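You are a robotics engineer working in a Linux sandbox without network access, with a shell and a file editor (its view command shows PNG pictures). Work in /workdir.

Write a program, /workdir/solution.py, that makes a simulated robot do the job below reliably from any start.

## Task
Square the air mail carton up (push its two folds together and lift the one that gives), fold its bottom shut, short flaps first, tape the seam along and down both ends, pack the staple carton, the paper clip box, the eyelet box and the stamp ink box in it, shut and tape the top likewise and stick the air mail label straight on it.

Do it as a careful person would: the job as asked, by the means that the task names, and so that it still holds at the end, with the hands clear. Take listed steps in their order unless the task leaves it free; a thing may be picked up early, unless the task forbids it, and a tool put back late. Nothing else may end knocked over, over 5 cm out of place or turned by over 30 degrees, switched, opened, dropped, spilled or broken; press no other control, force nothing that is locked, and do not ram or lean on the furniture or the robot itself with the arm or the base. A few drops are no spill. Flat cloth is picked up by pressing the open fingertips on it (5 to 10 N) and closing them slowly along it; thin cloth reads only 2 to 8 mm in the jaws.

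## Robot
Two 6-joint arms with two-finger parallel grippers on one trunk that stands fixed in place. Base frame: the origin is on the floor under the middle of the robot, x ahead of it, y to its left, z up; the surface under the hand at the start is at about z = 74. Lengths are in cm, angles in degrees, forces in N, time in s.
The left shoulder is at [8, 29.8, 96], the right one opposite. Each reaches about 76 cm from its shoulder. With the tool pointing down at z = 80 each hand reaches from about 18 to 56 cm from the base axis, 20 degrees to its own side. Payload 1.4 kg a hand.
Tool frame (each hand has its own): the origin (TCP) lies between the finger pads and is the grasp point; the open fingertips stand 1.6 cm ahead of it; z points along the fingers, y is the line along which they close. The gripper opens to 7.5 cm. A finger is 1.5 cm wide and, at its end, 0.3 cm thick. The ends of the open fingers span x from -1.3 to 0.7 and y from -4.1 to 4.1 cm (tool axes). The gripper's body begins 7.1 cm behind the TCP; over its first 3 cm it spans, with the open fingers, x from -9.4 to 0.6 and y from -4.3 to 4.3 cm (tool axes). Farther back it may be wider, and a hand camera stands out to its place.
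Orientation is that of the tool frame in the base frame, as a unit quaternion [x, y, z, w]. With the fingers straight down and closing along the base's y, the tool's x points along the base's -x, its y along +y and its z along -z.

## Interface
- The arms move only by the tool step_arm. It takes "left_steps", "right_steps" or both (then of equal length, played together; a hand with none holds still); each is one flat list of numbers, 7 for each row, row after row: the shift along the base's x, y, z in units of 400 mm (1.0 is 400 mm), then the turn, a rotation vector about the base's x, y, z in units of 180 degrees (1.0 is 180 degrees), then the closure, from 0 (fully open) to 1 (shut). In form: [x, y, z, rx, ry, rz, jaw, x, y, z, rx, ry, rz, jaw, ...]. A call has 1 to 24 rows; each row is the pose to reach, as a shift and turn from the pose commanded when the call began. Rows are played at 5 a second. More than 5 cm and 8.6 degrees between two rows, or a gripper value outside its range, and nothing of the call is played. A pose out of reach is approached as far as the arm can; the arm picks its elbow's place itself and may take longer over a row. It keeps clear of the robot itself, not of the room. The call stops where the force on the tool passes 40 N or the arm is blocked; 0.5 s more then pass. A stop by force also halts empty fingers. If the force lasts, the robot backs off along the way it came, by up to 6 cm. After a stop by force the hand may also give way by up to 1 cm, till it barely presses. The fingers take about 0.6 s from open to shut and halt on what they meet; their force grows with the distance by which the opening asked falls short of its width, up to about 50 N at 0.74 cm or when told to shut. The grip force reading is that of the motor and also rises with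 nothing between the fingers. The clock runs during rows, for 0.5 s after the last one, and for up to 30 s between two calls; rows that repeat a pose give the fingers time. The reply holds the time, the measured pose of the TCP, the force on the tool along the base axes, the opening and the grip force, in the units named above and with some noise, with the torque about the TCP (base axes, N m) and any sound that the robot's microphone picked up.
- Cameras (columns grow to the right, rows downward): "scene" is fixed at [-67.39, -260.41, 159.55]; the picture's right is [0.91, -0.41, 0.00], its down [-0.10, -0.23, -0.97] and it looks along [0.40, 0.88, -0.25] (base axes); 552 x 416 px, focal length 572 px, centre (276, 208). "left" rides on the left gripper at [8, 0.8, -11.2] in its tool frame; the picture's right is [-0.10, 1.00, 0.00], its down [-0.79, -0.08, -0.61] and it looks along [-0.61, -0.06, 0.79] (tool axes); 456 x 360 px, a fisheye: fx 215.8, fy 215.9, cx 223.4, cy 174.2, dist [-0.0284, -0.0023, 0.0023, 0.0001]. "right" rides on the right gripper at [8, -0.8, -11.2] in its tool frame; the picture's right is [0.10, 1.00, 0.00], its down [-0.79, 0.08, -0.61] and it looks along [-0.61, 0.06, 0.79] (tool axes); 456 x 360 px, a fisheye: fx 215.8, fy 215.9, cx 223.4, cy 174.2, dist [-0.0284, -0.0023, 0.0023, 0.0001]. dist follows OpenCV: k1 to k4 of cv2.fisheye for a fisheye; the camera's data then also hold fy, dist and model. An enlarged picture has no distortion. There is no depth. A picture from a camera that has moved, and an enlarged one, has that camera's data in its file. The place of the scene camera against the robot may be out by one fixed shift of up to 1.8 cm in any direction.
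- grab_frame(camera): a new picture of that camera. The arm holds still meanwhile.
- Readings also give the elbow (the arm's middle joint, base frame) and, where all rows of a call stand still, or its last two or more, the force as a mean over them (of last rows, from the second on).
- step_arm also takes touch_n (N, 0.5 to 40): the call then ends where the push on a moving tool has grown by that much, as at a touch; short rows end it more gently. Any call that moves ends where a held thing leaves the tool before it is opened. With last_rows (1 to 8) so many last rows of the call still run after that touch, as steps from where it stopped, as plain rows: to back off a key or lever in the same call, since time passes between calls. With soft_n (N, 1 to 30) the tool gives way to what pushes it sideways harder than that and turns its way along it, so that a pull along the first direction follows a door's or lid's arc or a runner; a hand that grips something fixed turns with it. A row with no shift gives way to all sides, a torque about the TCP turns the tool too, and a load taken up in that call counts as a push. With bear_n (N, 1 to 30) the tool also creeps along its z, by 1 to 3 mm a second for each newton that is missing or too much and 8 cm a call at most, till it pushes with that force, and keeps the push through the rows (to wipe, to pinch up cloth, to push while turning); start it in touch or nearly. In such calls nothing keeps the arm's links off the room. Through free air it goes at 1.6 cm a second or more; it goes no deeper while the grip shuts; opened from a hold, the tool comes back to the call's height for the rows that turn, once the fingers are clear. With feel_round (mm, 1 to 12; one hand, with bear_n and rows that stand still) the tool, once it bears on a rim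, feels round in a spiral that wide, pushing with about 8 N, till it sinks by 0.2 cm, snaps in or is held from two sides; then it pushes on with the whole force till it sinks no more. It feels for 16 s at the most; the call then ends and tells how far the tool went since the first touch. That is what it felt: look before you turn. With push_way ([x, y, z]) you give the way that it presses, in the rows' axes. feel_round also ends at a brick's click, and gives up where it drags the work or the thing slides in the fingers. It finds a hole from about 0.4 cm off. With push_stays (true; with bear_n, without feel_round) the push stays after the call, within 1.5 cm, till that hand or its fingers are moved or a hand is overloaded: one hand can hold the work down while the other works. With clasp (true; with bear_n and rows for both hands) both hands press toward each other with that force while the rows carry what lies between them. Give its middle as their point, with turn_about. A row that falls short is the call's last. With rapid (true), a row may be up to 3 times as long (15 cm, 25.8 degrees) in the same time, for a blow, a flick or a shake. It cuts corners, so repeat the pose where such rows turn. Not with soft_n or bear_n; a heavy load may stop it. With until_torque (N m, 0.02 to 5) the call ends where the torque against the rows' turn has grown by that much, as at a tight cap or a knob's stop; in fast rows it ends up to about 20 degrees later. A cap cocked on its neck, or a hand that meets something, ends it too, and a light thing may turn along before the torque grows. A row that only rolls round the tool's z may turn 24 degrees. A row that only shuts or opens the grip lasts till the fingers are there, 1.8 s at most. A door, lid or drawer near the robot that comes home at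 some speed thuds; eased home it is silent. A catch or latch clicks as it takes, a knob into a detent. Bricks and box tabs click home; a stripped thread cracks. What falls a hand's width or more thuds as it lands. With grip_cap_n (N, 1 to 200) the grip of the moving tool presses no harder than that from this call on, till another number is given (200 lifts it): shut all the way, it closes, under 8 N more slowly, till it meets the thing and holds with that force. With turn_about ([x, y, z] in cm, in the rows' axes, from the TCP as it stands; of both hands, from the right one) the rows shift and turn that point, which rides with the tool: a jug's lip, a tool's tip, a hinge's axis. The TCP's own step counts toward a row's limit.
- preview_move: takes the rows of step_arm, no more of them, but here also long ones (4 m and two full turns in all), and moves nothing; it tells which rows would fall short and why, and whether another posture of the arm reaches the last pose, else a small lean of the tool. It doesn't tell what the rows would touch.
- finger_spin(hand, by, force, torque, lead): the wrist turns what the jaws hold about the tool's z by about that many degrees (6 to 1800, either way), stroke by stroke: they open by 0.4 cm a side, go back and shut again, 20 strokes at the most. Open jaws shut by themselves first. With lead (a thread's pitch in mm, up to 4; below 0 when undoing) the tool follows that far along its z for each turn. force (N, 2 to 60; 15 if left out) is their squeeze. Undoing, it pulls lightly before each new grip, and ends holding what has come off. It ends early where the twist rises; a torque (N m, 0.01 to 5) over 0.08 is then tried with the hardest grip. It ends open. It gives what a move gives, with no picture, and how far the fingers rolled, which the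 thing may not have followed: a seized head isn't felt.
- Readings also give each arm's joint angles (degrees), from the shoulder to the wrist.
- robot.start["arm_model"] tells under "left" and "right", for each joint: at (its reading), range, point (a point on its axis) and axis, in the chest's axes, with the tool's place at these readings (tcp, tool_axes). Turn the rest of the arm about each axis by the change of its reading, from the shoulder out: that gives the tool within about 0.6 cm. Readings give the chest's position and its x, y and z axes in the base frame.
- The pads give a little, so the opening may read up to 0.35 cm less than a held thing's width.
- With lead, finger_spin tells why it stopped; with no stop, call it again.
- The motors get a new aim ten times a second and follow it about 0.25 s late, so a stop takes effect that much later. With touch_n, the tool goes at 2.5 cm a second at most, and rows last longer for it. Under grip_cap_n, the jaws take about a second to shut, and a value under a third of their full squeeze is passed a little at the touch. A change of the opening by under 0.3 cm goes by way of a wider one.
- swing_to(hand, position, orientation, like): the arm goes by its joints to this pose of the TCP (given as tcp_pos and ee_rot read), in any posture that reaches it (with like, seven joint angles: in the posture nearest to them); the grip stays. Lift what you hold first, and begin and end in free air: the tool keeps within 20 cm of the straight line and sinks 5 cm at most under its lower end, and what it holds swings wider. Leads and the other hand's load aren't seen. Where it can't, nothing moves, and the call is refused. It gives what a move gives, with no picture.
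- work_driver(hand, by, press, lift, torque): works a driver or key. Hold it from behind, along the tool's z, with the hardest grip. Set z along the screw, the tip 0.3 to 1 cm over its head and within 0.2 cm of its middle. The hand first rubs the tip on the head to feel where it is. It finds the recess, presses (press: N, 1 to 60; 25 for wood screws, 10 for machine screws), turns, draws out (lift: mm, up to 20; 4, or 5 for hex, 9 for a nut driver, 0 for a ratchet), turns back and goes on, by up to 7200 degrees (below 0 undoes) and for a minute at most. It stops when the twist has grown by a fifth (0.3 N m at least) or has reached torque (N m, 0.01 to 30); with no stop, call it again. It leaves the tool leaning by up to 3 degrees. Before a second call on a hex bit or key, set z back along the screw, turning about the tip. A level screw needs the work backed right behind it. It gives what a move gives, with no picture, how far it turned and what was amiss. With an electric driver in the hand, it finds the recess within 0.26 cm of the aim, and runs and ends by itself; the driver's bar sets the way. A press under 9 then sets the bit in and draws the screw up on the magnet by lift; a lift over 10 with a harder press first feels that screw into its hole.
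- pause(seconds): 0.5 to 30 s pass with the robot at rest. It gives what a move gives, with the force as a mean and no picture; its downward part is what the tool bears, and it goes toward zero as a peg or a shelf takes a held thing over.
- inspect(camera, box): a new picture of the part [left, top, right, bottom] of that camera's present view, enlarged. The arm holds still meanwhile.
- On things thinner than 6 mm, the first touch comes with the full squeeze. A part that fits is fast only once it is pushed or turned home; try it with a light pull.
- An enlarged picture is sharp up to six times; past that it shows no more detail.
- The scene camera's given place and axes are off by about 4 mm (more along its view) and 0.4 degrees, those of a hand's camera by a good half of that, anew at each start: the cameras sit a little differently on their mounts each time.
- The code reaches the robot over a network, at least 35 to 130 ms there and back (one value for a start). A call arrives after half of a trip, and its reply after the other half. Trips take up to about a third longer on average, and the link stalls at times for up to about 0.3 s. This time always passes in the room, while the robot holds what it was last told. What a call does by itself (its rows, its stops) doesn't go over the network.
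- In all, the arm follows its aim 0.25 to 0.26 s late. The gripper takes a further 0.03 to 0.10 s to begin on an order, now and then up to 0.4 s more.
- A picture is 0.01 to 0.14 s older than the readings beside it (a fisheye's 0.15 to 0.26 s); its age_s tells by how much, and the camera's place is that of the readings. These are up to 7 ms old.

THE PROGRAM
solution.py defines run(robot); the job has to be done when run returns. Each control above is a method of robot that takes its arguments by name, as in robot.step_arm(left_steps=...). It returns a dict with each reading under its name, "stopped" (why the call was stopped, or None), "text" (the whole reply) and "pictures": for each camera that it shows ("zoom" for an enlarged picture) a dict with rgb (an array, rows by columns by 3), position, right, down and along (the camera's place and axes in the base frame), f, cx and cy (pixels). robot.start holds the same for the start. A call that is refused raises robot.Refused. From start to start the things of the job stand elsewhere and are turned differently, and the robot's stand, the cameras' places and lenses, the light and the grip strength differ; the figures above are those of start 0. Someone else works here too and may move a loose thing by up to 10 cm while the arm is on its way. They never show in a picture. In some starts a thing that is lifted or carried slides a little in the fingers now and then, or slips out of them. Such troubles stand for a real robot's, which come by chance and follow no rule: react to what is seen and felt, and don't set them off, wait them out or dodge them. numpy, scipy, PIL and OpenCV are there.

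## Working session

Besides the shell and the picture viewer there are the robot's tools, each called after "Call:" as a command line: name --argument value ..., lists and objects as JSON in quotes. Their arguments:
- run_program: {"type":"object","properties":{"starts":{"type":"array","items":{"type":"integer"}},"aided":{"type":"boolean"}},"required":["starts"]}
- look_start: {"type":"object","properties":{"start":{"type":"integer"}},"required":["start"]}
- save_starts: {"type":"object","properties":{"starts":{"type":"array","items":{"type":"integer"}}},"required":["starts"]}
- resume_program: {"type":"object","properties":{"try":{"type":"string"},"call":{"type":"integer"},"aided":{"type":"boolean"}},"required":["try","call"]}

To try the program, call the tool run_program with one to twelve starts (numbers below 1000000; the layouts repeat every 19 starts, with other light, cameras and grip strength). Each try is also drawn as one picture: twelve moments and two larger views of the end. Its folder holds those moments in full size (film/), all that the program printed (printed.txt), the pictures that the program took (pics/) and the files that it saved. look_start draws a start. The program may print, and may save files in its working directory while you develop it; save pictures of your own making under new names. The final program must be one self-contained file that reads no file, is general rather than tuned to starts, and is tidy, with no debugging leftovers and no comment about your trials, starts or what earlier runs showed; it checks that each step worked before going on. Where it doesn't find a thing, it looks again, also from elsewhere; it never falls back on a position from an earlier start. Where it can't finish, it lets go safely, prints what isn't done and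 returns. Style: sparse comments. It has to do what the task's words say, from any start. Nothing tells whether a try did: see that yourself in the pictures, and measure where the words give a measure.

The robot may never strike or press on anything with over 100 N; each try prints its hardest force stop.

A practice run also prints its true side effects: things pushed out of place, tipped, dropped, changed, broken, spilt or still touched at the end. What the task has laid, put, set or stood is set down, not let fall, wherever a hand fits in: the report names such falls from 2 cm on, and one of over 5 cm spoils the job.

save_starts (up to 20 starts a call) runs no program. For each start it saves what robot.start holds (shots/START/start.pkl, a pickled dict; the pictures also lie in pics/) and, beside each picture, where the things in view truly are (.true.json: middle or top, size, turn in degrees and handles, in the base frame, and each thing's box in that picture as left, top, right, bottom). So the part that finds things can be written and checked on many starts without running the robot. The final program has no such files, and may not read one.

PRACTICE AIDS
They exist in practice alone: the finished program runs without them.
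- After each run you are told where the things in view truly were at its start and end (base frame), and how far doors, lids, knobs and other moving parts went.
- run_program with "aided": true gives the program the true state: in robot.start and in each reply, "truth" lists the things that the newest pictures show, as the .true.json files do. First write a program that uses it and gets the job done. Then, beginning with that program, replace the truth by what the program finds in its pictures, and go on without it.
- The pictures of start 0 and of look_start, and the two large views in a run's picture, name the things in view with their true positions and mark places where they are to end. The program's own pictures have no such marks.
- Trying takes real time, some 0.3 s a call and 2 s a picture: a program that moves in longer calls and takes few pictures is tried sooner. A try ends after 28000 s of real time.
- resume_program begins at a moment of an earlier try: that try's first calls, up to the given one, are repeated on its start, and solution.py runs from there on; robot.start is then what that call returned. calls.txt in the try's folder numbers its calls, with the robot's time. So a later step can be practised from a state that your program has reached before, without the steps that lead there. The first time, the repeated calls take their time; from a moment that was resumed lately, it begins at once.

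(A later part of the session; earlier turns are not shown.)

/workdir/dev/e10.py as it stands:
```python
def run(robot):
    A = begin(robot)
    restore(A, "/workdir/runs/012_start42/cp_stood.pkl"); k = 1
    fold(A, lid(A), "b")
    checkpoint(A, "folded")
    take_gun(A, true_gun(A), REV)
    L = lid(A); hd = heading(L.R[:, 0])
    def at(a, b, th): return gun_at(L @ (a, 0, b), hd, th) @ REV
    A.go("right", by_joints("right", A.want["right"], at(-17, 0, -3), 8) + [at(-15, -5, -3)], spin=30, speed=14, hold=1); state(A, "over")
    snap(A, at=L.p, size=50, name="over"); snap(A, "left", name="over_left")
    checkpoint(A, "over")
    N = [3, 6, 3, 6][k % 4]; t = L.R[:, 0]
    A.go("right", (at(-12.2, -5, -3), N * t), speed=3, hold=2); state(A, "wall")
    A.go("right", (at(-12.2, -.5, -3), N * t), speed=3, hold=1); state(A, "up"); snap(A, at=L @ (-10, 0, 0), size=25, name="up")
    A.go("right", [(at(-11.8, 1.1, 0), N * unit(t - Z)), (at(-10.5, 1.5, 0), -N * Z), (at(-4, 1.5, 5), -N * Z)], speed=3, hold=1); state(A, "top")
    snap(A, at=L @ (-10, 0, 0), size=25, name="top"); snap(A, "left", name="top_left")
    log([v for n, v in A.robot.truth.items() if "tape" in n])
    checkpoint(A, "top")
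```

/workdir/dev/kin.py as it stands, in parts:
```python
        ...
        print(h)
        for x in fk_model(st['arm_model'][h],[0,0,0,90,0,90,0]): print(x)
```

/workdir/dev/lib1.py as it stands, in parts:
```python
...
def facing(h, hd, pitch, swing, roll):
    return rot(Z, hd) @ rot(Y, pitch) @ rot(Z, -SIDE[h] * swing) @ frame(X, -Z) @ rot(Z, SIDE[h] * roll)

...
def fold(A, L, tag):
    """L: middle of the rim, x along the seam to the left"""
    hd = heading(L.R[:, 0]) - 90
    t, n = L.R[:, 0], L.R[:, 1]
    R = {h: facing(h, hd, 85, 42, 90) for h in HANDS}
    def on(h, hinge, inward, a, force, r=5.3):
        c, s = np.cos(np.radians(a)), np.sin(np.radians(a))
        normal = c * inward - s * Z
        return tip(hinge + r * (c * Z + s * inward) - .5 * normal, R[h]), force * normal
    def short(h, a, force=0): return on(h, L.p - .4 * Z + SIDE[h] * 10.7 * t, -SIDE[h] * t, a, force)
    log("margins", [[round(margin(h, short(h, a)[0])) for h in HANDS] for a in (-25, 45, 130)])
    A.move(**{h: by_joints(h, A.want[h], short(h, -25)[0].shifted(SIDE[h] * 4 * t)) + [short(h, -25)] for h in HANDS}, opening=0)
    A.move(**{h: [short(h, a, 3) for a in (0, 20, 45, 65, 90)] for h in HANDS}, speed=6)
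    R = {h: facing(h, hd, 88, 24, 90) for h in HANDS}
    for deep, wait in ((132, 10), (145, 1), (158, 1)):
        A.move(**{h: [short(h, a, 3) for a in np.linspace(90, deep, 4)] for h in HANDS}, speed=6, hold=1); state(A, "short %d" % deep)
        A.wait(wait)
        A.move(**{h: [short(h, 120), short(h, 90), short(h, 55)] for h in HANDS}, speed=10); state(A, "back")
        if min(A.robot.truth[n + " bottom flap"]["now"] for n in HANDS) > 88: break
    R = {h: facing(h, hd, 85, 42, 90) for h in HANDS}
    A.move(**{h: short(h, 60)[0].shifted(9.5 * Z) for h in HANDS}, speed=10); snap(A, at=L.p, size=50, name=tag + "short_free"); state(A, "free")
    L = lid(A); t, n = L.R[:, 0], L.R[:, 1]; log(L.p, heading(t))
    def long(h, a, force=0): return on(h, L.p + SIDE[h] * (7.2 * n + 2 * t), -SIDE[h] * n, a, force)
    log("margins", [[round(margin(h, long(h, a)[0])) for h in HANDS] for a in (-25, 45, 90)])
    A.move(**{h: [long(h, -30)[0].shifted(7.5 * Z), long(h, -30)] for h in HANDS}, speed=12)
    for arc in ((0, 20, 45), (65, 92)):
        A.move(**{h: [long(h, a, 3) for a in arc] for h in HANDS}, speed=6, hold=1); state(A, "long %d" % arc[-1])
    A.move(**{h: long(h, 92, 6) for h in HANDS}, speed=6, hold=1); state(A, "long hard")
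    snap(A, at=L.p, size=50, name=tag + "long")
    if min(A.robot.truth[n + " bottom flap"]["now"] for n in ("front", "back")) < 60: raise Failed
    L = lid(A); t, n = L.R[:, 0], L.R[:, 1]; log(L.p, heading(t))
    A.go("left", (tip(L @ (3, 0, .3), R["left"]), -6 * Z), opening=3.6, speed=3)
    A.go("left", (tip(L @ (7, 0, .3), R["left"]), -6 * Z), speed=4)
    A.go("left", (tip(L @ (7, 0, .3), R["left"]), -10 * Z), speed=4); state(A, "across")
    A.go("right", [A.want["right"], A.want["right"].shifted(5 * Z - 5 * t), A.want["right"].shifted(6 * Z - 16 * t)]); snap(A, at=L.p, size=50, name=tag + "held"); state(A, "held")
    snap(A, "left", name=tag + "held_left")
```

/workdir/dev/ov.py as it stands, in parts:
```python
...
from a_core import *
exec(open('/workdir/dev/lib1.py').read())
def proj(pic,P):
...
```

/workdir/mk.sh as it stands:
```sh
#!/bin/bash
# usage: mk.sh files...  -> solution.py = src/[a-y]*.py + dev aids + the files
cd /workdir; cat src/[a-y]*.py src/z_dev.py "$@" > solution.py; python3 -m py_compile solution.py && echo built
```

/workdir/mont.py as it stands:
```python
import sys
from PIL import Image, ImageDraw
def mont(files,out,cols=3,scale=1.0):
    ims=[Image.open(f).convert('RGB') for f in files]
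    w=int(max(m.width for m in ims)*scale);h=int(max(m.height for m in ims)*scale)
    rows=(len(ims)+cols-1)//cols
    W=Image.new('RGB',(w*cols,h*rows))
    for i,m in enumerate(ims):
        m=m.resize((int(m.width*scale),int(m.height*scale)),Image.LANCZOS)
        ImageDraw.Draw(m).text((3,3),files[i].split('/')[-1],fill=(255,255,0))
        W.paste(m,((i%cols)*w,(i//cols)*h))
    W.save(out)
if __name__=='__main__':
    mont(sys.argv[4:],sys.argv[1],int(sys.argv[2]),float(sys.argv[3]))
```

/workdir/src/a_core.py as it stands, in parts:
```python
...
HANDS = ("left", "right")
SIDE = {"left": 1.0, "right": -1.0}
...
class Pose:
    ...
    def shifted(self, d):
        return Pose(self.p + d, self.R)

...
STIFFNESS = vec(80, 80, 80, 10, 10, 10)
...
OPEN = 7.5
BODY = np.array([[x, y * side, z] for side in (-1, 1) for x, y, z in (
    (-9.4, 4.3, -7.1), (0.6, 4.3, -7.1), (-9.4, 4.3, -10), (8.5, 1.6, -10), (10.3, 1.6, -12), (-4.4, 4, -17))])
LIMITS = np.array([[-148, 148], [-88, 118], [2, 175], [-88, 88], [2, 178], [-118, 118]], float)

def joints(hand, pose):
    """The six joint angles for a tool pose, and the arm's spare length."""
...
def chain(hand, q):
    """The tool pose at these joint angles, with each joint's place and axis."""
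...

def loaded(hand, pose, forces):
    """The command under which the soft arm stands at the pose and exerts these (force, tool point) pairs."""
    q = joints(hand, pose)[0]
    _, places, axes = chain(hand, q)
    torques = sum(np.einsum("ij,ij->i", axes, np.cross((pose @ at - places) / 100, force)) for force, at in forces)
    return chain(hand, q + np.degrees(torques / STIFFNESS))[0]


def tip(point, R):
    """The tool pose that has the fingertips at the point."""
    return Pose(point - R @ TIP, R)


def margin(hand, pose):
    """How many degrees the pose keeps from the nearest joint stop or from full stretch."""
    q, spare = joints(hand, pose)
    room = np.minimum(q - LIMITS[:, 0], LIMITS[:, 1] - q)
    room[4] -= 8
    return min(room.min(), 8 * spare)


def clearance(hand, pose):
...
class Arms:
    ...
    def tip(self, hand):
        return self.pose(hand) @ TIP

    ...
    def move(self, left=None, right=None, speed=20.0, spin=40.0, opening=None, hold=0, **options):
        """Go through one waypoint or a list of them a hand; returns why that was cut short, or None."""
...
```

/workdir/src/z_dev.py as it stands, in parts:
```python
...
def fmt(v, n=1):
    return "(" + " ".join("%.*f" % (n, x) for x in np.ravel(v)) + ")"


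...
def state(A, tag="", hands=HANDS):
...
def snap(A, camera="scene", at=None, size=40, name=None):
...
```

View /workdir/pics/m.png

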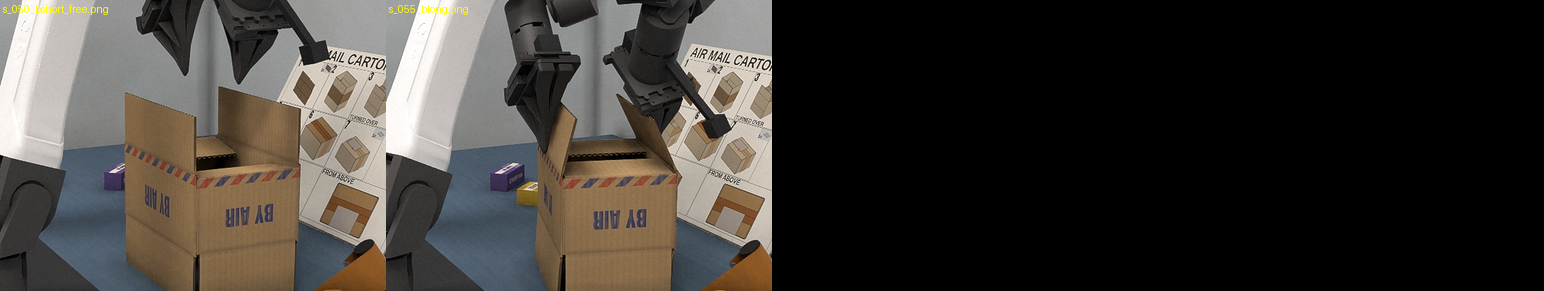

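```bash
cd /workdir; python3 - <<'EOF'
import cv2,numpy as np
a=cv2.imread('runs/014_start42/s_055_blong.png')[60:330,170:470]; b=cv2.imread('runs/013_start42/s_053_blong.png')[60:330,170:470]
cv2.imwrite('pics/m.png',cv2.convertScaleAbs(cv2.resize(np.hstack([a,b]),None,fx=2.5,fy=2.5,interpolation=cv2.INTER_CUBIC),alpha=1.5))
EOF
```

```text
(no output)
```

View /workdir/pics/m.png

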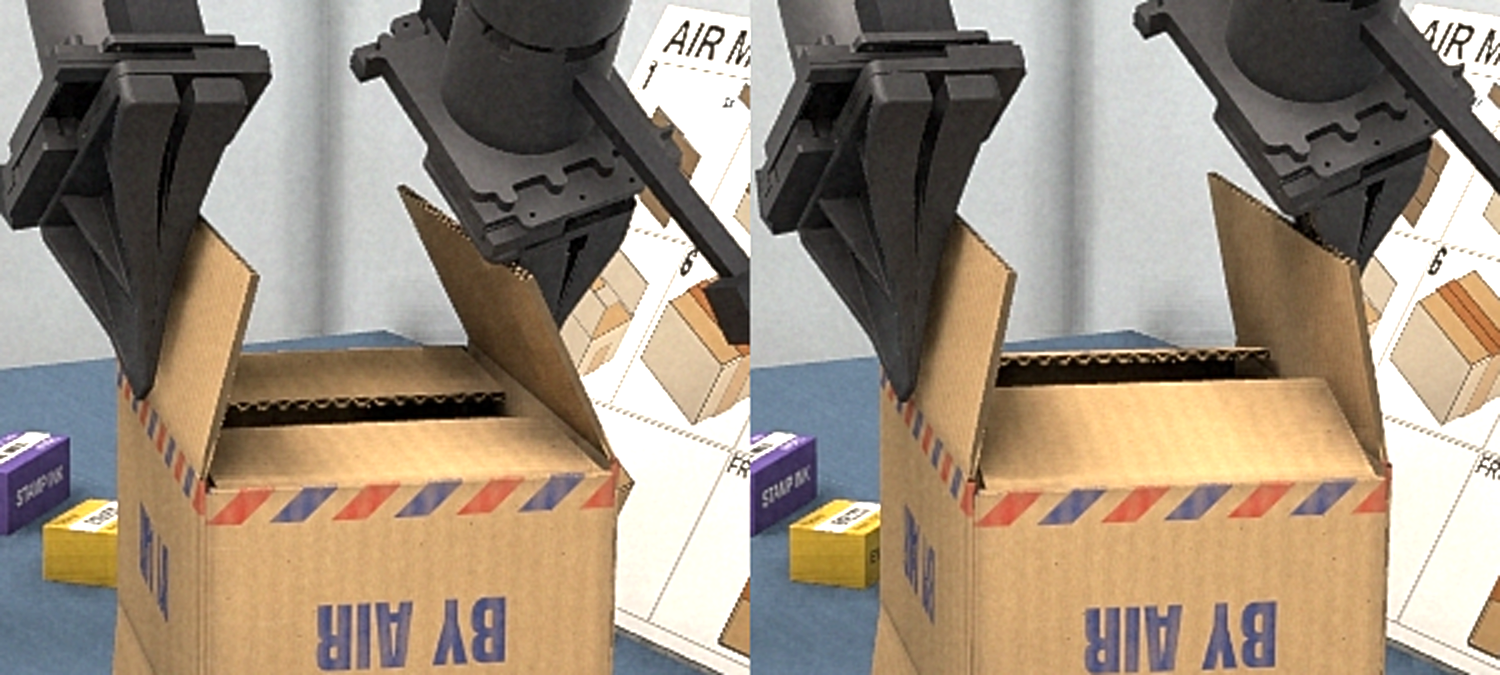

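```bash
cd /workdir; python3 - <<'EOF'
s=open('dev/lib1.py').read()
s=s.replace('for deep, wait in ((132, 10), (145, 1), (158, 1)):','for deep, wait in ((142, 1),):')
s=s.replace('-SIDE[h] * n, a, force)','-SIDE[h] * n, a, force, 5.8)')
s=s.replace('''    for arc in ((0, 20, 45), (65, 92)):
        A.move(**{h: [long(h, a, 3) for a in arc] for h in HANDS}, speed=6, hold=1); state(A, "long %d" % arc[-1])
    A.move(**{h: long(h, 92, 6) for h in HANDS}, speed=6, hold=1); state(A, "long hard")
''','''    def lifted(w): return w[0].shifted(.8 * Z), w[1]
    for arc, f in (((-5, 10), 8), ((25,), 9), ((45,), 9), ((65,), 8), ((92,), 8)):
        A.move(**{h: [lifted(long(h, a, f)) for a in arc] for h in HANDS}, speed=6, hold=1); state(A, "long %d" % arc[-1])
''')
open('dev/lib1.py','w').write(s)
EOF
./mk.sh dev/lib1.py dev/e10.py
```

```text
built
```

Call:
resume_program --try "012_start42" --call 39 --aided true

```text
start 42: the program crashed; ended at 101 s after 15 calls; force stops 0; side effects: air carton is still touched; air carton back bottom is still touched; air carton front bottom is still touched; picture: runs/015_start42/film.png
truly, at the start (base frame, cm): staple carton middle [28.8, 49.4, 75.5], turned -51.0 degrees; air mail carton inside top [35.5, 17.0, 81.3], turned -90.0 degrees; paper clip box middle [38.0, 52.9, 75.2], turned 113.0 degrees; eyelet box middle [51.8, 34.5, 75.4], turned 41.0 degrees; stamp ink box middle [52.1, 46.6, 75.7], turned -137.0 degrees; air mail label middle [53.5, -35.0, 81.5], turned -90.0 degrees; air mail carton back bottom flap middle [31.4, 3.0, 75.1], turned to 0.0 degrees (shut 90.0, open 0.0); air mail carton right bottom flap middle [31.8, -0.5, 74.4], turned to -0.0 degrees (shut 90.0, open 0.0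); air mail carton back wall middle [40.0, 3.0, 75.1], turned to 178.0 degrees (shut 90.0, open 0.0); air mail carton left bottom flap middle [31.8, 20.5, 74.8], turned to 0.0 degrees (shut 90.0, open 0.0); air mail carton right wall middle [40.0, -0.5, 74.4], turned to 2.0 degrees (shut 90.0, open 0.0); air mail carton left wall middle [40.0, 20.5, 74.8], turned to 2.0 degrees (shut 90.0, open 0.0); air mail carton front bottom flap middle [31.4, 17.0, 74.2], turned to 0.0 degrees (shut 90.0, open 0.0); air mail carton left top flap middle [48.2, 20.5, 74.8], turned to 0.0 degrees (shut 90.0, open 0.0); air mail carton back top flap middle [48.6, 3.0, 75.1], turned to 0.0 degrees (shut 90.0, open 0.0); blue tape gun middle [39.9, -21.6, 76.9], turned 10.0 degrees
truly, at the end (base frame, cm): air mail carton middle [36.3, -2.2, 86.1], turned -103.0 degrees; staple carton middle [28.8, 49.4, 75.5], turned -51.0 degrees; eyelet box middle [51.8, 34.5, 75.4], turned 41.0 degrees; stamp ink box middle [52.1, 46.6, 75.7], turned -137.0 degrees; air mail label middle [53.5, -35.0, 81.5], turned -90.0 degrees; air mail carton back bottom flap middle [48.6, -4.9, 94.3], turned to 29.8 degrees (shut 90.0, open 0.0); air mail carton front bottom flap middle [37.5, -2.5, 94.6], turned to 20.3 degrees (shut 90.0, open 0.0); air mail carton right bottom flap middle [41.6, -10.7, 91.3], turned to 83.0 degrees (shut 90.0, open 0.0); air mail carton left bottom flap middle [44.9, 3.2, 91.0], turned to 86.3 degrees (shut 90.0, open 0.0); air mail carton back wall middle [50.3, -5.3, 86.1], turned to 89.5 degrees (shut 90.0, open 0.0); air mail carton left wall middle [45.7, 6.7, 86.1], turned to 90.5 degrees (shut 90.0, open 0.0); air mail carton right wall middle [40.9, -14.2, 86.1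], turned to 90.5 degrees (shut 90.0, open 0.0); air mail carton front top flap middle [36.2, -2.2, 77.5], turned to -0.5 degrees (shut 90.0, open 0.0); air mail carton back top flap middle [50.2, -5.2, 77.5], turned to 1.4 degrees (shut 90.0, open 0.0); air mail carton left top flap middle [45.7, 6.7, 77.9], turned to -0.0 degrees (shut 90.0, open 0.0); air mail carton right top flap middle [40.9, -14.2, 77.9], turned to 0.0 degrees (shut 90.0, open 0.0)
truly, parts that move: air mail carton back bottom flap turns from 90 (shut) to 0 (open) degrees: 0 at the start, 0 to 30.1 on the way, 29.8 at the end; air mail carton right bottom flap turns from 90 (shut) to 0 (open) degrees: -0 at the start, -0 to 144 on the way, 83 at the end; air mail carton back wall turns from 90 (shut) to 0 (open) degrees: 178 at the start, 89.2 to 178 on the way, 89.5 at the end; air mail carton left bottom flap turns from 90 (shut) to 0 (open) degrees: 0 at the start, 0 to 154.9 on the way, 86.3 at the end; air mail carton right wall turns from 90 (shut) to 0 (open) degrees: 2 at the start, 2 to 90.8 on the way, 90.5 at the end; air mail carton left wall turns from 90 (shut) to 0 (open) degrees: 2 at the start, 2 to 90.8 on the way, 90.5 at the end; air mail carton front bottom flap turns from 90 (shut) to 0 (open) degrees: 0 at the start, 0 to 20.3 on the way, 20.3 at the end; air mail carton left top flap turns from 90 (shut) to 0 (open) degrees: 0 at the start, 0 to 0 on the way, -0 at the end
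Traceback (most recent call last):
  File "solution.py", line 510, in run
    fold(A, lid(A), "b")
    ~~~~^^^^^^^^^^^^^^^^
  File "solution.py", line 500, in fold
    if min(A.robot.truth[n + " bottom flap"]["now"] for n in ("front", "back")) < 60: raise Failed
                                                                                      ^^^^^^^^^^^^
<run_path>.Failed
```

```bash
cd /workdir; cut -c1-190 runs/015_start42/log.txt;  python3 mont.py pics/m.png 4 0.7 runs/015_start42/s_0*.png
```

```text
margins [[38, 27], [45, 36], [46, 41]]
[43] short 142 | l (42.6 2.8 86.4) e(-0.1 -0.4 -0.6) F(-0 -3 2) w0.0 | r (43.1 -10.5 87.5) e(0.4 0.4 0.5) F(-1 2 2) w0.0  lb=155 lw=87 rb=144
[45] back | l (42.4 2.1 92.4) e(-0.2 -0.7 -1.8) F(3 -2 -1) w0.0 | r (42.7 -10.2 93.1) e(0.0 0.4 -1.1) F(-0 -0 -2) w0.0  lb=89 lw=87 rb=80
[47] free | l (42.7 2.2 101.8) e(0.1 -0.3 -1.6) F(1 -1 0) w0.0 | r (43.0 -10.2 102.4) e(0.2 0.1 -1.0) F(1 1 -1) w0.0  lb=89 lw=87 rb=80
[42.85 -3.85 91.2 ] 90.57
margins [[53, 17], [49, 35], [49, 43]]
   [48 step_arm] right hand out of reach, approached as far as the arm can: row 7 (row 7: joint 4 at its end (1 is at the shoulder); short by 1.6 cm and 0.0 degrees)
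[49] long 10 | l (37.8 -1.6 98.8) e(1.5 0.3 1.0) r(0 -4 2) F(-9 2 2) w0.0 | r (47.7 -5.9 97.6) e(-1.8 -0.1 -0.2) r(1 5 1) F(8 -1 5) w0.0  bb=21 fb=17 lb=86 lw=90 rb=81
[50] long 25 | l (38.0 -1.6 98.5) e(0.3 0.3 1.0) F(-9 2 6) w0.0 | r (47.5 -5.9 97.6) e(-0.5 -0.1 0.1) F(9 -1 8) w0.0  bb=21 fb=19 lb=86 lw=90 rb=81
[51] long 45 | l (37.4 -1.3 95.9) e(-1.9 0.5 -0.5) r(2 5 0) F(-10 2 8) w0.0 | r (47.2 -5.8 96.7) e(0.9 -0.0 0.3) F(9 -0 9) w0.0  bb=28 fb=16 lb=86 lw=91 rb=82
[52] long 65 | l (37.2 -1.1 94.4) e(-3.4 0.7 -0.4) r(3 8 -0) F(-8 2 9) w0.0 | r (47.8 -6.0 95.3) e(2.7 -0.2 0.4) r(-0 -6 -1) F(7 -1 10) w0.0  bb=30 fb=18 lb=86 lw=91 rb=83
[53] long 92 | l (36.5 -0.7 91.8) e(-4.7 1.1 -0.4) r(4 11 -0) F(-7 2 12) w0.0 | r (48.8 -6.5 93.5) e(4.3 -0.6 1.2) r(-1 -10 -2) F(8 -1 10) w0.0  bb=30 fb=20 lb=86 lw=90 rb=83
```

View /workdir/pics/m.png

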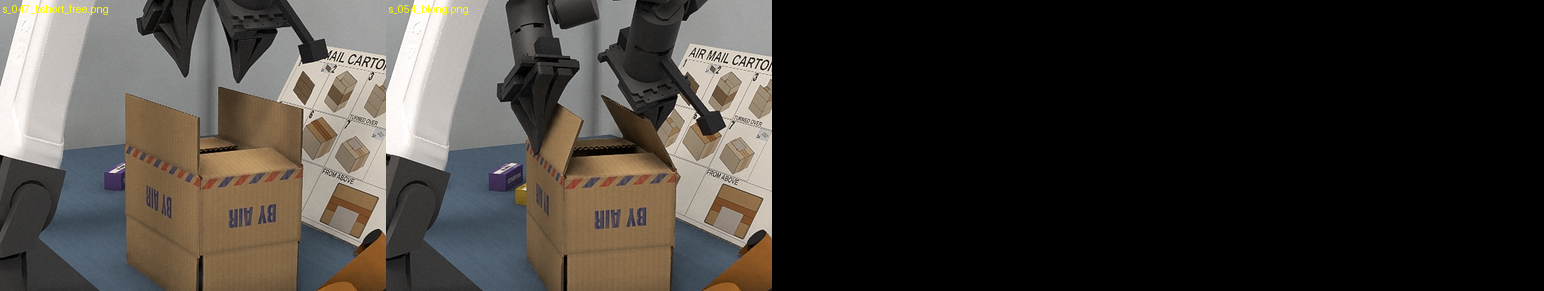

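```bash
cd /workdir
python3 - <<'EOF'
s=open('dev/lib1.py').read()
s=s.replace('for deep, wait in ((142, 1),):','for deep, wait in ((146, 12), (155, 5)):')
s=s.replace('''(((-5, 10), 8), ((25,), 9), ((45,), 9), ((65,), 8), ((92,), 8))''','''(((-5, 10), 4), ((25,), 6), ((45,), 7), ((65,), 7), ((92,), 7))''').replace('w[0].shifted(.8 * Z)','w[0].shifted(.3 * Z)').replace('long(h, -30)[0].shifted(7.5 * Z)','long(h, -30)[0].shifted(6 * Z)')
open('dev/lib1.py','w').write(s)
EOF
./mk.sh dev/lib1.py dev/e10.py
```

```text
built
```

Call:
resume_program --try "012_start42" --call 39 --aided true

```text
start 42: the program crashed; ended at 112 s after 15 calls; force stops 0; side effects: air carton left bottom is still touched; air carton back bottom is still touched; picture: runs/016_start42/film.png
truly, at the start (base frame, cm): staple carton middle [28.8, 49.4, 75.5], turned -51.0 degrees; air mail carton inside top [35.5, 17.0, 81.3], turned -90.0 degrees; paper clip box middle [38.0, 52.9, 75.2], turned 113.0 degrees; eyelet box middle [51.8, 34.5, 75.4], turned 41.0 degrees; stamp ink box middle [52.1, 46.6, 75.7], turned -137.0 degrees; air mail label middle [53.5, -35.0, 81.5], turned -90.0 degrees; air mail carton back bottom flap middle [31.4, 3.0, 75.1], turned to 0.0 degrees (shut 90.0, open 0.0); air mail carton right bottom flap middle [31.8, -0.5, 74.4], turned to -0.0 degrees (shut 90.0, open 0.0); air mail carton back wall middle [40.0, 3.0, 75.1], turned to 178.0 degrees (shut 90.0, open 0.0); air mail carton left bottom flap middle [31.8, 20.5, 74.8], turned to 0.0 degrees (shut 90.0, open 0.0); air mail carton right wall middle [40.0, -0.5, 74.4], turned to 2.0 degrees (shut 90.0, open 0.0); air mail carton left wall middle [40.0, 20.5, 74.8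], turned to 2.0 degrees (shut 90.0, open 0.0); air mail carton front bottom flap middle [31.4, 17.0, 74.2], turned to 0.0 degrees (shut 90.0, open 0.0); air mail carton left top flap middle [48.2, 20.5, 74.8], turned to 0.0 degrees (shut 90.0, open 0.0); air mail carton back top flap middle [48.6, 3.0, 75.1], turned to 0.0 degrees (shut 90.0, open 0.0); blue tape gun middle [39.9, -21.6, 76.9], turned 10.0 degrees
truly, at the end (base frame, cm): air mail carton middle [27.9, -0.6, 86.2], turned -107.0 degrees; staple carton middle [28.8, 49.4, 75.5], turned -51.0 degrees; air mail carton inside top [34.8, -2.8, 90.6], turned -107.0 degrees; eyelet box middle [51.8, 34.5, 75.4], turned 41.0 degrees; stamp ink box middle [52.1, 46.6, 75.7], turned -137.0 degrees; air mail label middle [53.5, -35.0, 81.5], turned -90.0 degrees; air mail carton back bottom flap middle [41.5, -5.5, 94.8], turned to -0.6 degrees (shut 90.0, open 0.0); air mail carton left bottom flap middle [36.7, 3.9, 89.9], turned to 105.1 degrees (shut 90.0, open 0.0); air mail carton back wall middle [41.4, -5.5, 86.1], turned to 92.4 degrees (shut 90.0, open 0.0); air mail carton left wall middle [37.9, 7.2, 86.2], turned to 87.6 degrees (shut 90.0, open 0.0); air mail carton right bottom flap middle [32.7, -9.9, 90.8], turned to 90.5 degrees (shut 90.0, open 0.0); air mail carton front bottom flap middle [28.0, -0.6, 94.9], turned to 0.1 degrees (shut 90.0, open 0.0); air mail carton right wall middle [31.5, -13.2, 86.2], turned to 87.6 degrees (shut 90.0, open 0.0); air mail carton left top flap middle [37.8, 7.2, 77.9], turned to -0.0 degrees (shut 90.0, open 0.0); air mail carton back top flap middle [41.4, -5.4, 77.5], turned to -0.1 degrees (shut 90.0, open 0.0); air mail carton front top flap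 middle [27.9, -0.6, 77.6], turned to 1.5 degrees (shut 90.0, open 0.0)
truly, parts that move: air mail carton back bottom flap turns from 90 (shut) to 0 (open) degrees: 0 at the start, -0.6 to 2 on the way, -0.6 at the end; air mail carton right bottom flap turns from 90 (shut) to 0 (open) degrees: -0 at the start, -0 to 150.2 on the way, 90.5 at the end; air mail carton back wall turns from 90 (shut) to 0 (open) degrees: 178 at the start, 92.4 to 178 on the way, 92.4 at the end; air mail carton left bottom flap turns from 90 (shut) to 0 (open) degrees: 0 at the start, 0 to 158.4 on the way, 105.1 at the end; air mail carton right wall turns from 90 (shut) to 0 (open) degrees: 2 at the start, 2 to 87.6 on the way, 87.6 at the end; air mail carton left wall turns from 90 (shut) to 0 (open) degrees: 2 at the start, 2 to 87.6 on the way, 87.6 at the end; air mail carton front bottom flap turns from 90 (shut) to 0 (open) degrees: 0 at the start, 0 to 0.1 on the way, 0.1 at the end; air mail carton left top flap turns from 90 (shut) to 0 (open) degrees: 0 at the start, 0 to 0 on the way, -0 at the end
Traceback (most recent call last):
  File "solution.py", line 510, in run
    fold(A, lid(A), "b")
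    ~~~~^^^^^^^^^^^^^^^^
  File "solution.py", line 500, in fold
    if min(A.robot.truth[n + " bottom flap"]["now"] for n in ("front", "back")) < 60: raise Failed
                                                                                      ^^^^^^^^^^^^
<run_path>.Failed
```

```bash
cd /workdir; cut -c1-190 runs/016_start42/log.txt;  python3 mont.py pics/m.png 4 0.7 runs/016_start42/s_0*.png
```

```text
margins [[38, 27], [45, 36], [46, 41]]
[43] short 146 | l (42.6 3.1 86.2) e(0.0 -0.3 -0.5) F(-0 -4 4) w0.0 | r (43.2 -10.8 87.2) e(0.4 0.4 0.6) F(-0 2 2) w0.0  lb=158 lw=87 rb=148
[45] back | l (42.4 2.2 92.3) e(-0.2 -0.6 -1.9) F(-0 -0 -0) w0.0 | r (42.8 -10.2 93.2) e(0.0 0.3 -1.1) F(2 0 -2) w0.0  lb=98 lw=87 rb=97
[47] free | l (42.8 2.3 101.6) e(0.1 -0.2 -1.8) F(-1 -1 -0) w0.0 | r (42.9 -10.2 102.3) e(0.2 0.1 -1.0) F(-2 -0 -2) w0.0  lb=98 lw=87 rb=97
[42.95 -3.8  91.2 ] 90.57
margins [[53, 16], [49, 35], [49, 43]]
   [48 step_arm] right hand out of reach, approached as far as the arm can: row 5 (row 5: joint 4 at its end (1 is at the shoulder); short by 0.4 cm and 0.0 degrees)
[49] long 10 | l (38.5 -1.8 97.9) e(2.1 0.1 0.6) r(-0 -5 2) F(-2 1 -0) w0.0 | r (46.1 -6.0 95.9) e(-3.4 -0.2 -1.4) r(-1 9 0) F(2 0 0) w0.0  lb=96 lw=87 rb=91
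[50] long 25 | l (40.6 -1.3 97.0) e(2.7 0.5 0.1) r(1 -5 3) F(-2 0 -1) w0.0 | r (43.3 -6.1 94.7) e(-4.6 -0.3 -2.2) r(-2 13 0) F(2 -0 0) w0.0  lb=96 lw=87 rb=91
[51] long 45 | l (41.8 -0.7 94.7) e(2.2 1.1 -1.2) r(3 -3 3) F(-2 0 0) w0.0 | r (41.4 -6.5 92.7) e(-4.8 -0.7 -3.2) r(-4 14 0) F(3 -0 1) w0.0  lb=96 lw=87 rb=91
[52] long 65 | l (41.3 -0.3 92.5) e(0.5 1.4 -1.8) r(5 1 2) F(-3 -0 1) w0.0 | r (41.6 -6.7 92.3) e(-3.3 -0.8 -2.1) r(-4 10 -1) F(2 0 8) w0.0  lb=96 lw=88 rb=90
[53] long 92 | l (41.1 -0.7 91.0) e(-0.5 1.1 -0.7) r(4 1 1) F(1 -0 6) w0.0 | r (42.9 -6.7 92.7) e(-1.5 -0.9 0.9) r(-2 4 -2) F(-0 -2 15) w0.0  lb=105 lw=88 rb=90
```

View /workdir/pics/m.png

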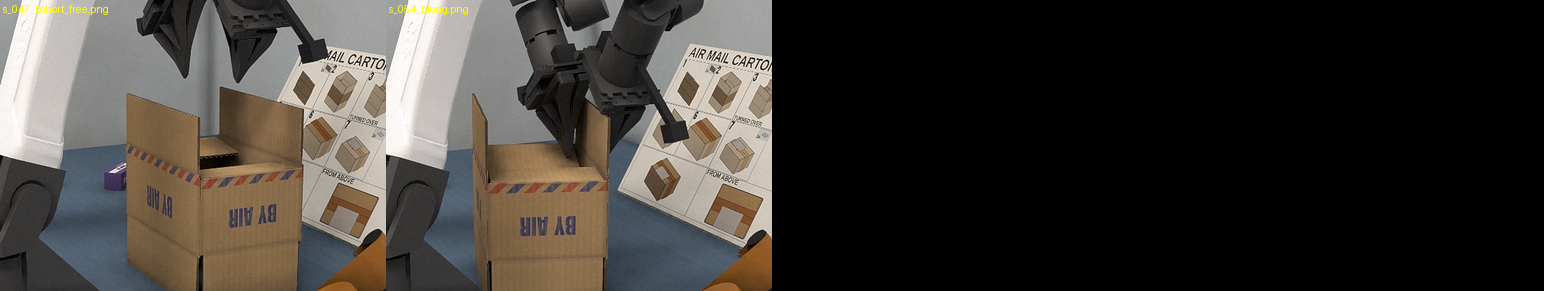

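```bash
cd /workdir; python3 - <<'EOF'
s=open('src/a_core.py').read()
old=s[s.index('def loaded('):s.index('def tip(')]
new='''def loaded(hand, pose, forces):
    """The command under which the soft arm stands at the pose and exerts these (force, tool point) pairs.

    At a joint's stop the first pair's point keeps its place and the orientation gives way."""
    q, point = joints(hand, pose)[0], forces[0][1]
    reached, places, axes = chain(hand, q)
    torques = sum(np.einsum("ij,ij->i", axes, np.cross((pose @ at - places) / 100, force)) for force, at in forces)
    q = q + np.degrees(torques / STIFFNESS)
    goal = chain(hand, q)[0] @ point + pose @ point - reached @ point
    for _ in range(10):
        q = np.clip(q, *LIMITS.T)
        reached, places, axes = chain(hand, q)
        miss = goal - reached @ point
        if np.linalg.norm(miss) < 0.02:
            break
        levers = np.cross(axes, reached @ point - places) * ((q > LIMITS[:, 0]) & (q < LIMITS[:, 1]))[:, None]
        q = q + np.degrees(levers @ np.linalg.solve(levers.T @ levers + 9 * np.eye(3), miss))
    return reached


'''
s=s.replace(old,new)
s=s.replace('[2, 175], [-88, 88]','[22, 175], [-88, 88]')
s=s.replace('''BODY = np.array([[x, y * side, z] for side in (-1, 1) for x, y, z in (
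    (-9.4, 4.3, -7.1), (0.6, 4.3, -7.1), (-9.4, 4.3, -10), (8.5, 1.6, -10), (10.3, 1.6, -12), (-4.4, 4, -17))])''','''BODY = np.array([[x, y * side, z] for side in (-1, 1) for x, y, z in (
    (-9.4, 7.0, -7), (0.6, 7.5, -7), (-9.4, 4.3, -10), (8.5, 1.6, -10), (10.3, 1.6, -12), (-4.4, 4, -17))])''')
open('src/a_core.py','w').write(s)
s=open('dev/lib1.py').read()
s=s.replace('facing(h, hd, 85, 42, 90)','facing(h, hd, 78, 42, 90)').replace('long(h, -30)[0].shifted(6 * Z)','long(h, -30)[0].shifted(7 * Z)')
open('dev/lib1.py','w').write(s)
import pickle
st=pickle.load(open('shots/4/start.pkl','rb')); print([(j['range']) for j in st['arm_model']['left']['joints']] if 'joints' in st['arm_model']['left'] else st['arm_model']['left'])
EOF
./mk.sh dev/lib1.py dev/e10.py
```

```text
{'at': [-58.77, 0.94, 0.0, 98.11, 80.52, 90.67, -58.7], 'range': [[-148.0, 173.0], [-88.0, 118.0], [0.0, 0.0], [2.0, 175.0], [-88.0, 88.0], [2.0, 178.0], [-118.0, 118.0]], 'point': [[6.0, 30.0, -4.09], [7.04, 31.71, 0.0], [7.04, 31.71, 0.0], [7.26, 32.08, 26.4], [20.3, 53.58, 28.47], [22.37, 57.0, 21.1], [20.3, 53.67, 17.54]], 'axis': [[0.0, 0.0, -1.0], [-0.8551, 0.5184, 0.0], [0.0, 0.0, 0.0], [-0.8551, 0.5184, 0.0], [-0.8551, 0.5184, 0.0], [0.5184, 0.8551, 0.0075], [0.0061, -0.0124, 0.9999]], 'slides': [False, False, False, False, False, False, False], 'tcp': [15.82, 53.82, 4.47], 'tool_axes': [[-1.0, -0.0014, 0.0061], [-0.0013, 0.9999, 0.0124], [-0.0061, 0.0124, -0.9999]]}
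built
```

Call:
resume_program --try "012_start42" --call 39 --aided true

```text
start 42: the program crashed; ended at 112 s after 15 calls; force stops 0; side effects: air carton is still touched; air carton back bottom is still touched; air carton front bottom is still touched; picture: runs/017_start42/film.png
truly, at the start (base frame, cm): staple carton middle [28.8, 49.4, 75.5], turned -51.0 degrees; air mail carton inside top [35.5, 17.0, 81.3], turned -90.0 degrees; paper clip box middle [38.0, 52.9, 75.2], turned 113.0 degrees; eyelet box middle [51.8, 34.5, 75.4], turned 41.0 degrees; stamp ink box middle [52.1, 46.6, 75.7], turned -137.0 degrees; air mail label middle [53.5, -35.0, 81.5], turned -90.0 degrees; air mail carton back bottom flap middle [31.4, 3.0, 75.1], turned to 0.0 degrees (shut 90.0, open 0.0); air mail carton right bottom flap middle [31.8, -0.5, 74.4], turned to -0.0 degrees (shut 90.0, open 0.0); air mail carton back wall middle [40.0, 3.0, 75.1], turned to 178.0 degrees (shut 90.0, open 0.0); air mail carton left bottom flap middle [31.8, 20.5, 74.8], turned to 0.0 degrees (shut 90.0, open 0.0); air mail carton right wall middle [40.0, -0.5, 74.4], turned to 2.0 degrees (shut 90.0, open 0.0); air mail carton left wall middle [40.0, 20.5, 74.8], turned to 2.0 degrees (shut 90.0, open 0.0); air mail carton front bottom flap middle [31.4, 17.0, 74.2], turned to 0.0 degrees (shut 90.0, open 0.0); air mail carton left top flap middle [48.2, 20.5, 74.8], turned to 0.0 degrees (shut 90.0, open 0.0); air mail carton back top flap middle [48.6, 3.0, 75.1], turned to 0.0 degrees (shut 90.0, open 0.0); blue tape gun middle [39.9, -21.6, 76.9], turned 10.0 degrees
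truly, at the end (base frame, cm): air mail carton middle [37.2, -2.5, 86.1], turned -110.0 degrees; staple carton middle [28.8, 49.4, 75.5], turned -51.0 degrees; air mail carton inside top [44.0, -4.9, 90.6], turned -110.0 degrees; eyelet box middle [51.8, 34.5, 75.4], turned 41.0 degrees; stamp ink box middle [52.1, 46.6, 75.7], turned -137.0 degrees; air mail label middle [53.5, -35.0, 81.5], turned -90.0 degrees; air mail carton back bottom flap middle [49.1, -6.3, 94.2], turned to 32.2 degrees (shut 90.0, open 0.0); air mail carton front bottom flap middle [37.8, -2.7, 94.7], turned to 9.9 degrees (shut 90.0, open 0.0); air mail carton back wall middle [50.9, -6.9, 86.1], turned to 88.2 degrees (shut 90.0, open 0.0); air mail carton right bottom flap middle [41.6, -11.4, 90.7], turned to 91.2 degrees (shut 90.0, open 0.0); air mail carton left bottom flap middle [46.6, 2.0, 90.4], turned to 96.3 degrees (shut 90.0, open 0.0); air mail carton left wall middle [47.7, 5.3, 86.1], turned to 91.8 degrees (shut 90.0, open 0.0); air mail carton right wall middle [40.5, -14.8, 86.1], turned to 91.8 degrees (shut 90.0, open 0.0); air mail carton front top flap middle [36.8, -2.4, 77.5], turned to -6.6 degrees (shut 90.0, open 0.0); air mail carton back top flap middle [50.4, -6.8, 77.5], turned to 7.9 degrees (shut 90.0, open 0.0); air mail carton left top flap middle [47.7, 5.3, 77.9], turned to -0.0 degrees (shut 90.0, open 0.0)
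truly, parts that move: air mail carton back bottom flap turns from 90 (shut) to 0 (open) degrees: 0 at the start, 0 to 32.2 on the way, 32.2 at the end; air mail carton right bottom flap turns from 90 (shut) to 0 (open) degrees: -0 at the start, -0 to 151 on the way, 91.2 at the end; air mail carton back wall turns from 90 (shut) to 0 (open) degrees: 178 at the start, 87.4 to 178 on the way, 88.2 at the end; air mail carton left bottom flap turns from 90 (shut) to 0 (open) degrees: 0 at the start, 0 to 158.8 on the way, 96.3 at the end; air mail carton right wall turns from 90 (shut) to 0 (open) degrees: 2 at the start, 2 to 92.6 on the way, 91.8 at the end; air mail carton left wall turns from 90 (shut) to 0 (open) degrees: 2 at the start, 2 to 92.6 on the way, 91.8 at the end; air mail carton front bottom flap turns from 90 (shut) to 0 (open) degrees: 0 at the start, 0 to 12.6 on the way, 9.9 at the end; air mail carton left top flap turns from 90 (shut) to 0 (open) degrees: 0 at the start, 0 to 0 on the way, -0 at the end
Traceback (most recent call last):
  File "solution.py", line 522, in run
    fold(A, lid(A), "b")
    ~~~~^^^^^^^^^^^^^^^^
  File "solution.py", line 512, in fold
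    if min(A.robot.truth[n + " bottom flap"]["now"] for n in ("front", "back")) < 60: raise Failed
                                                                                      ^^^^^^^^^^^^
<run_path>.Failed
```

```bash
cd /workdir; cut -c1-190 runs/017_start42/log.txt | tail -n +5;  python3 mont.py pics/m.png 4 0.7 runs/017_start42/s_0*.png
```

```text
[43.1 -3.8 91.2] 89.43
margins [[58, 34], [54, 45], [53, 46]]
[49] long 10 | l (36.9 -1.6 96.8) e(0.4 0.1 -0.5) F(-6 2 0) w0.0 | r (49.5 -6.4 96.0) e(-0.2 -0.6 -1.3) r(-1 3 -0) F(6 -2 1) w0.0  bb=10 fb=7 lb=96 lw=93 rb=91
[50] long 25 | l (37.5 -1.5 96.1) e(-0.4 0.2 -0.9) F(-8 3 3) w0.0 | r (48.7 -6.8 95.8) e(0.4 -0.9 -1.1) F(8 -3 3) w0.0  bb=16 fb=13 lb=96 lw=92 rb=91
[51] long 45 | l (37.6 -1.1 94.1) e(-2.0 0.6 -1.8) r(2 6 -0) F(-9 2 5) w0.0 | r (48.1 -6.6 95.4) e(1.5 -0.8 -0.6) F(8 -2 5) w0.0  bb=28 bt=3 fb=13 lb=96 lw=92 rb=91
[52] long 65 | l (37.3 -0.5 91.7) e(-3.5 1.2 -2.6) r(4 9 -1) F(-8 3 5) w0.0 | r (48.1 -6.6 94.9) e(2.8 -0.7 0.5) r(-1 -5 -2) F(7 -2 7) w0.0  bb=31 bt=4 fb=11 lb=96 lw=92 rb=91
[53] long 92 | l (37.7 -0.8 91.5) e(-3.9 0.9 -0.2) r(4 7 -1) F(-8 3 19) w0.0 | r (49.4 -6.9 93.6) e(4.7 -1.0 1.8) r(-1 -10 -3) F(8 -2 8) w0.0  bb=32 bt=8 fb=10 ft=-7 lb=96 lw=92 rb=91
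```

View /workdir/pics/m.png

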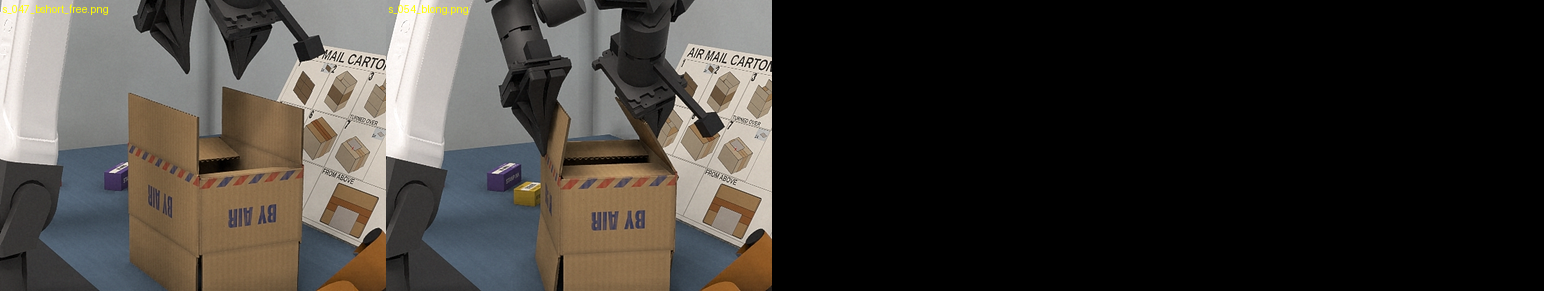

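```bash
cd /workdir; python3 - <<'EOF'
s=open('dev/lib1.py').read()
i=s.index('    def lifted(w)'); j=s.index('    snap(A, at=L.p, size=50, name=tag + "long")')
s=s[:i]+'''    hinge = {h: L.p + SIDE[h] * (7.2 * n + 2 * t) for h in HANDS}
    a, force, more = -8, 4, {h: .8 for h in HANDS}
    for _ in range(14):
        A.move(**{h: on(h, hinge[h], -SIDE[h] * n, min(a + 25, 97), force, 5.7 + more[h]) for h in HANDS}, speed=8)
        d = {h: A.tip(h) - hinge[h] for h in HANDS}
        now = {h: np.degrees(np.arctan2(-SIDE[h] * d[h] @ n, d[h][2])) + 5 for h in HANDS}
        for h in HANDS:
            more[h] = np.clip(more[h] + .6 * (5.7 - np.hypot(d[h] @ n, d[h][2])), -1.5, 2)
        state(A, "long %s f%d %s" % (fmt(list(now.values()), 0), force, fmt(list(more.values()))))
        if a > 72: break
        force += 2 * (min(now.values()) - a < 8 and force < 12)
        a = min(now.values())
'''+s[j:]
open('dev/lib1.py','w').write(s)
s=open('dev/e10.py').read()
open('dev/e10.py','w').write(s)
EOF
./mk.sh dev/lib1.py dev/e10.py
```

```text
built
```

Call:
resume_program --try "012_start42" --call 39 --aided true

```text
start 42: the program crashed; ended at 113 s after 18 calls; force stops 0; side effects: air carton is still touched; air carton back bottom is still touched; air carton front bottom is still touched; picture: runs/018_start42/film.png
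truly, at the start (base frame, cm): staple carton middle [28.8, 49.4, 75.5], turned -51.0 degrees; air mail carton inside top [35.5, 17.0, 81.3], turned -90.0 degrees; paper clip box middle [38.0, 52.9, 75.2], turned 113.0 degrees; eyelet box middle [51.8, 34.5, 75.4], turned 41.0 degrees; stamp ink box middle [52.1, 46.6, 75.7], turned -137.0 degrees; air mail label middle [53.5, -35.0, 81.5], turned -90.0 degrees; air mail carton back bottom flap middle [31.4, 3.0, 75.1], turned to 0.0 degrees (shut 90.0, open 0.0); air mail carton right bottom flap middle [31.8, -0.5, 74.4], turned to -0.0 degrees (shut 90.0, open 0.0); air mail carton back wall middle [40.0, 3.0, 75.1], turned to 178.0 degrees (shut 90.0, open 0.0); air mail carton left bottom flap middle [31.8, 20.5, 74.8], turned to 0.0 degrees (shut 90.0, open 0.0); air mail carton right wall middle [40.0, -0.5, 74.4], turned to 2.0 degrees (shut 90.0, open 0.0); air mail carton left wall middle [40.0, 20.5, 74.8], turned to 2.0 degrees (shut 90.0, open 0.0); air mail carton front bottom flap middle [31.4, 17.0, 74.2], turned to 0.0 degrees (shut 90.0, open 0.0); air mail carton left top flap middle [48.2, 20.5, 74.8], turned to 0.0 degrees (shut 90.0, open 0.0); air mail carton back top flap middle [48.6, 3.0, 75.1], turned to 0.0 degrees (shut 90.0, open 0.0); blue tape gun middle [39.9, -21.6, 76.9], turned 10.0 degrees
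truly, at the end (base frame, cm): air mail carton middle [39.3, -2.7, 85.8], turned -115.0 degrees; staple carton middle [28.8, 49.4, 75.5], turned -51.0 degrees; air mail carton inside top [45.8, -5.8, 90.2], turned -115.0 degrees; paper clip box middle [38.0, 52.9, 75.2], turned 113.0 degrees; eyelet box middle [51.8, 34.5, 75.4], turned 41.0 degrees; stamp ink box middle [52.1, 46.6, 75.7], turned -137.0 degrees; air mail label middle [53.5, -35.0, 81.5], turned -90.0 degrees; air mail carton front bottom flap middle [39.8, -3.0, 94.4], turned to 8.5 degrees (shut 90.0, open 0.0); air mail carton back bottom flap middle [48.8, -7.9, 90.8], turned to 90.4 degrees (shut 90.0, open 0.0); air mail carton right bottom flap middle [42.8, -12.6, 90.3], turned to 91.5 degrees (shut 90.0, open 0.0); air mail carton left bottom flap middle [48.6, 0.4, 90.1], turned to 95.9 degrees (shut 90.0, open 0.0); air mail carton back wall middle [52.0, -9.4, 85.7], turned to 92.7 degrees (shut 90.0, open 0.0); air mail carton right wall middle [41.1, -15.7, 85.8], turned to 87.3 degrees (shut 90.0, open 0.0); air mail carton left wall middle [50.3, 3.6, 85.8], turned to 87.3 degrees (shut 90.0, open 0.0); air mail carton front top flap middle [38.2, -2.2, 77.4], turned to -19.2 degrees (shut 90.0, open 0.0); air mail carton back top flap middle [50.9, -8.9, 77.3], turned to 20.5 degrees (shut 90.0, open 0.0)
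truly, parts that move: air mail carton back bottom flap turns from 90 (shut) to 0 (open) degrees: 0 at the start, 0 to 90.4 on the way, 90.4 at the end; air mail carton right bottom flap turns from 90 (shut) to 0 (open) degrees: -0 at the start, -0 to 151.4 on the way, 91.5 at the end; air mail carton back wall turns from 90 (shut) to 0 (open) degrees: 178 at the start, 87.4 to 178 on the way, 92.7 at the end; air mail carton left bottom flap turns from 90 (shut) to 0 (open) degrees: 0 at the start, 0 to 158.3 on the way, 95.9 at the end; air mail carton right wall turns from 90 (shut) to 0 (open) degrees: 2 at the start, 2 to 92.6 on the way, 87.3 at the end; air mail carton left wall turns from 90 (shut) to 0 (open) degrees: 2 at the start, 2 to 92.6 on the way, 87.3 at the end; air mail carton front bottom flap turns from 90 (shut) to 0 (open) degrees: 0 at the start, -0.1 to 13.6 on the way, 8.5 at the end; air mail carton left top flap turns from 90 (shut) to 0 (open) degrees: 0 at the start, 0 to 0 on the way, -0 at the end
Traceback (most recent call last):
  File "solution.py", line 531, in run
    fold(A, lid(A), "b")
    ~~~~^^^^^^^^^^^^^^^^
  File "solution.py", line 521, in fold
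    if min(A.robot.truth[n + " bottom flap"]["now"] for n in ("front", "back")) < 60: raise Failed
                                                                                      ^^^^^^^^^^^^
<run_path>.Failed
```

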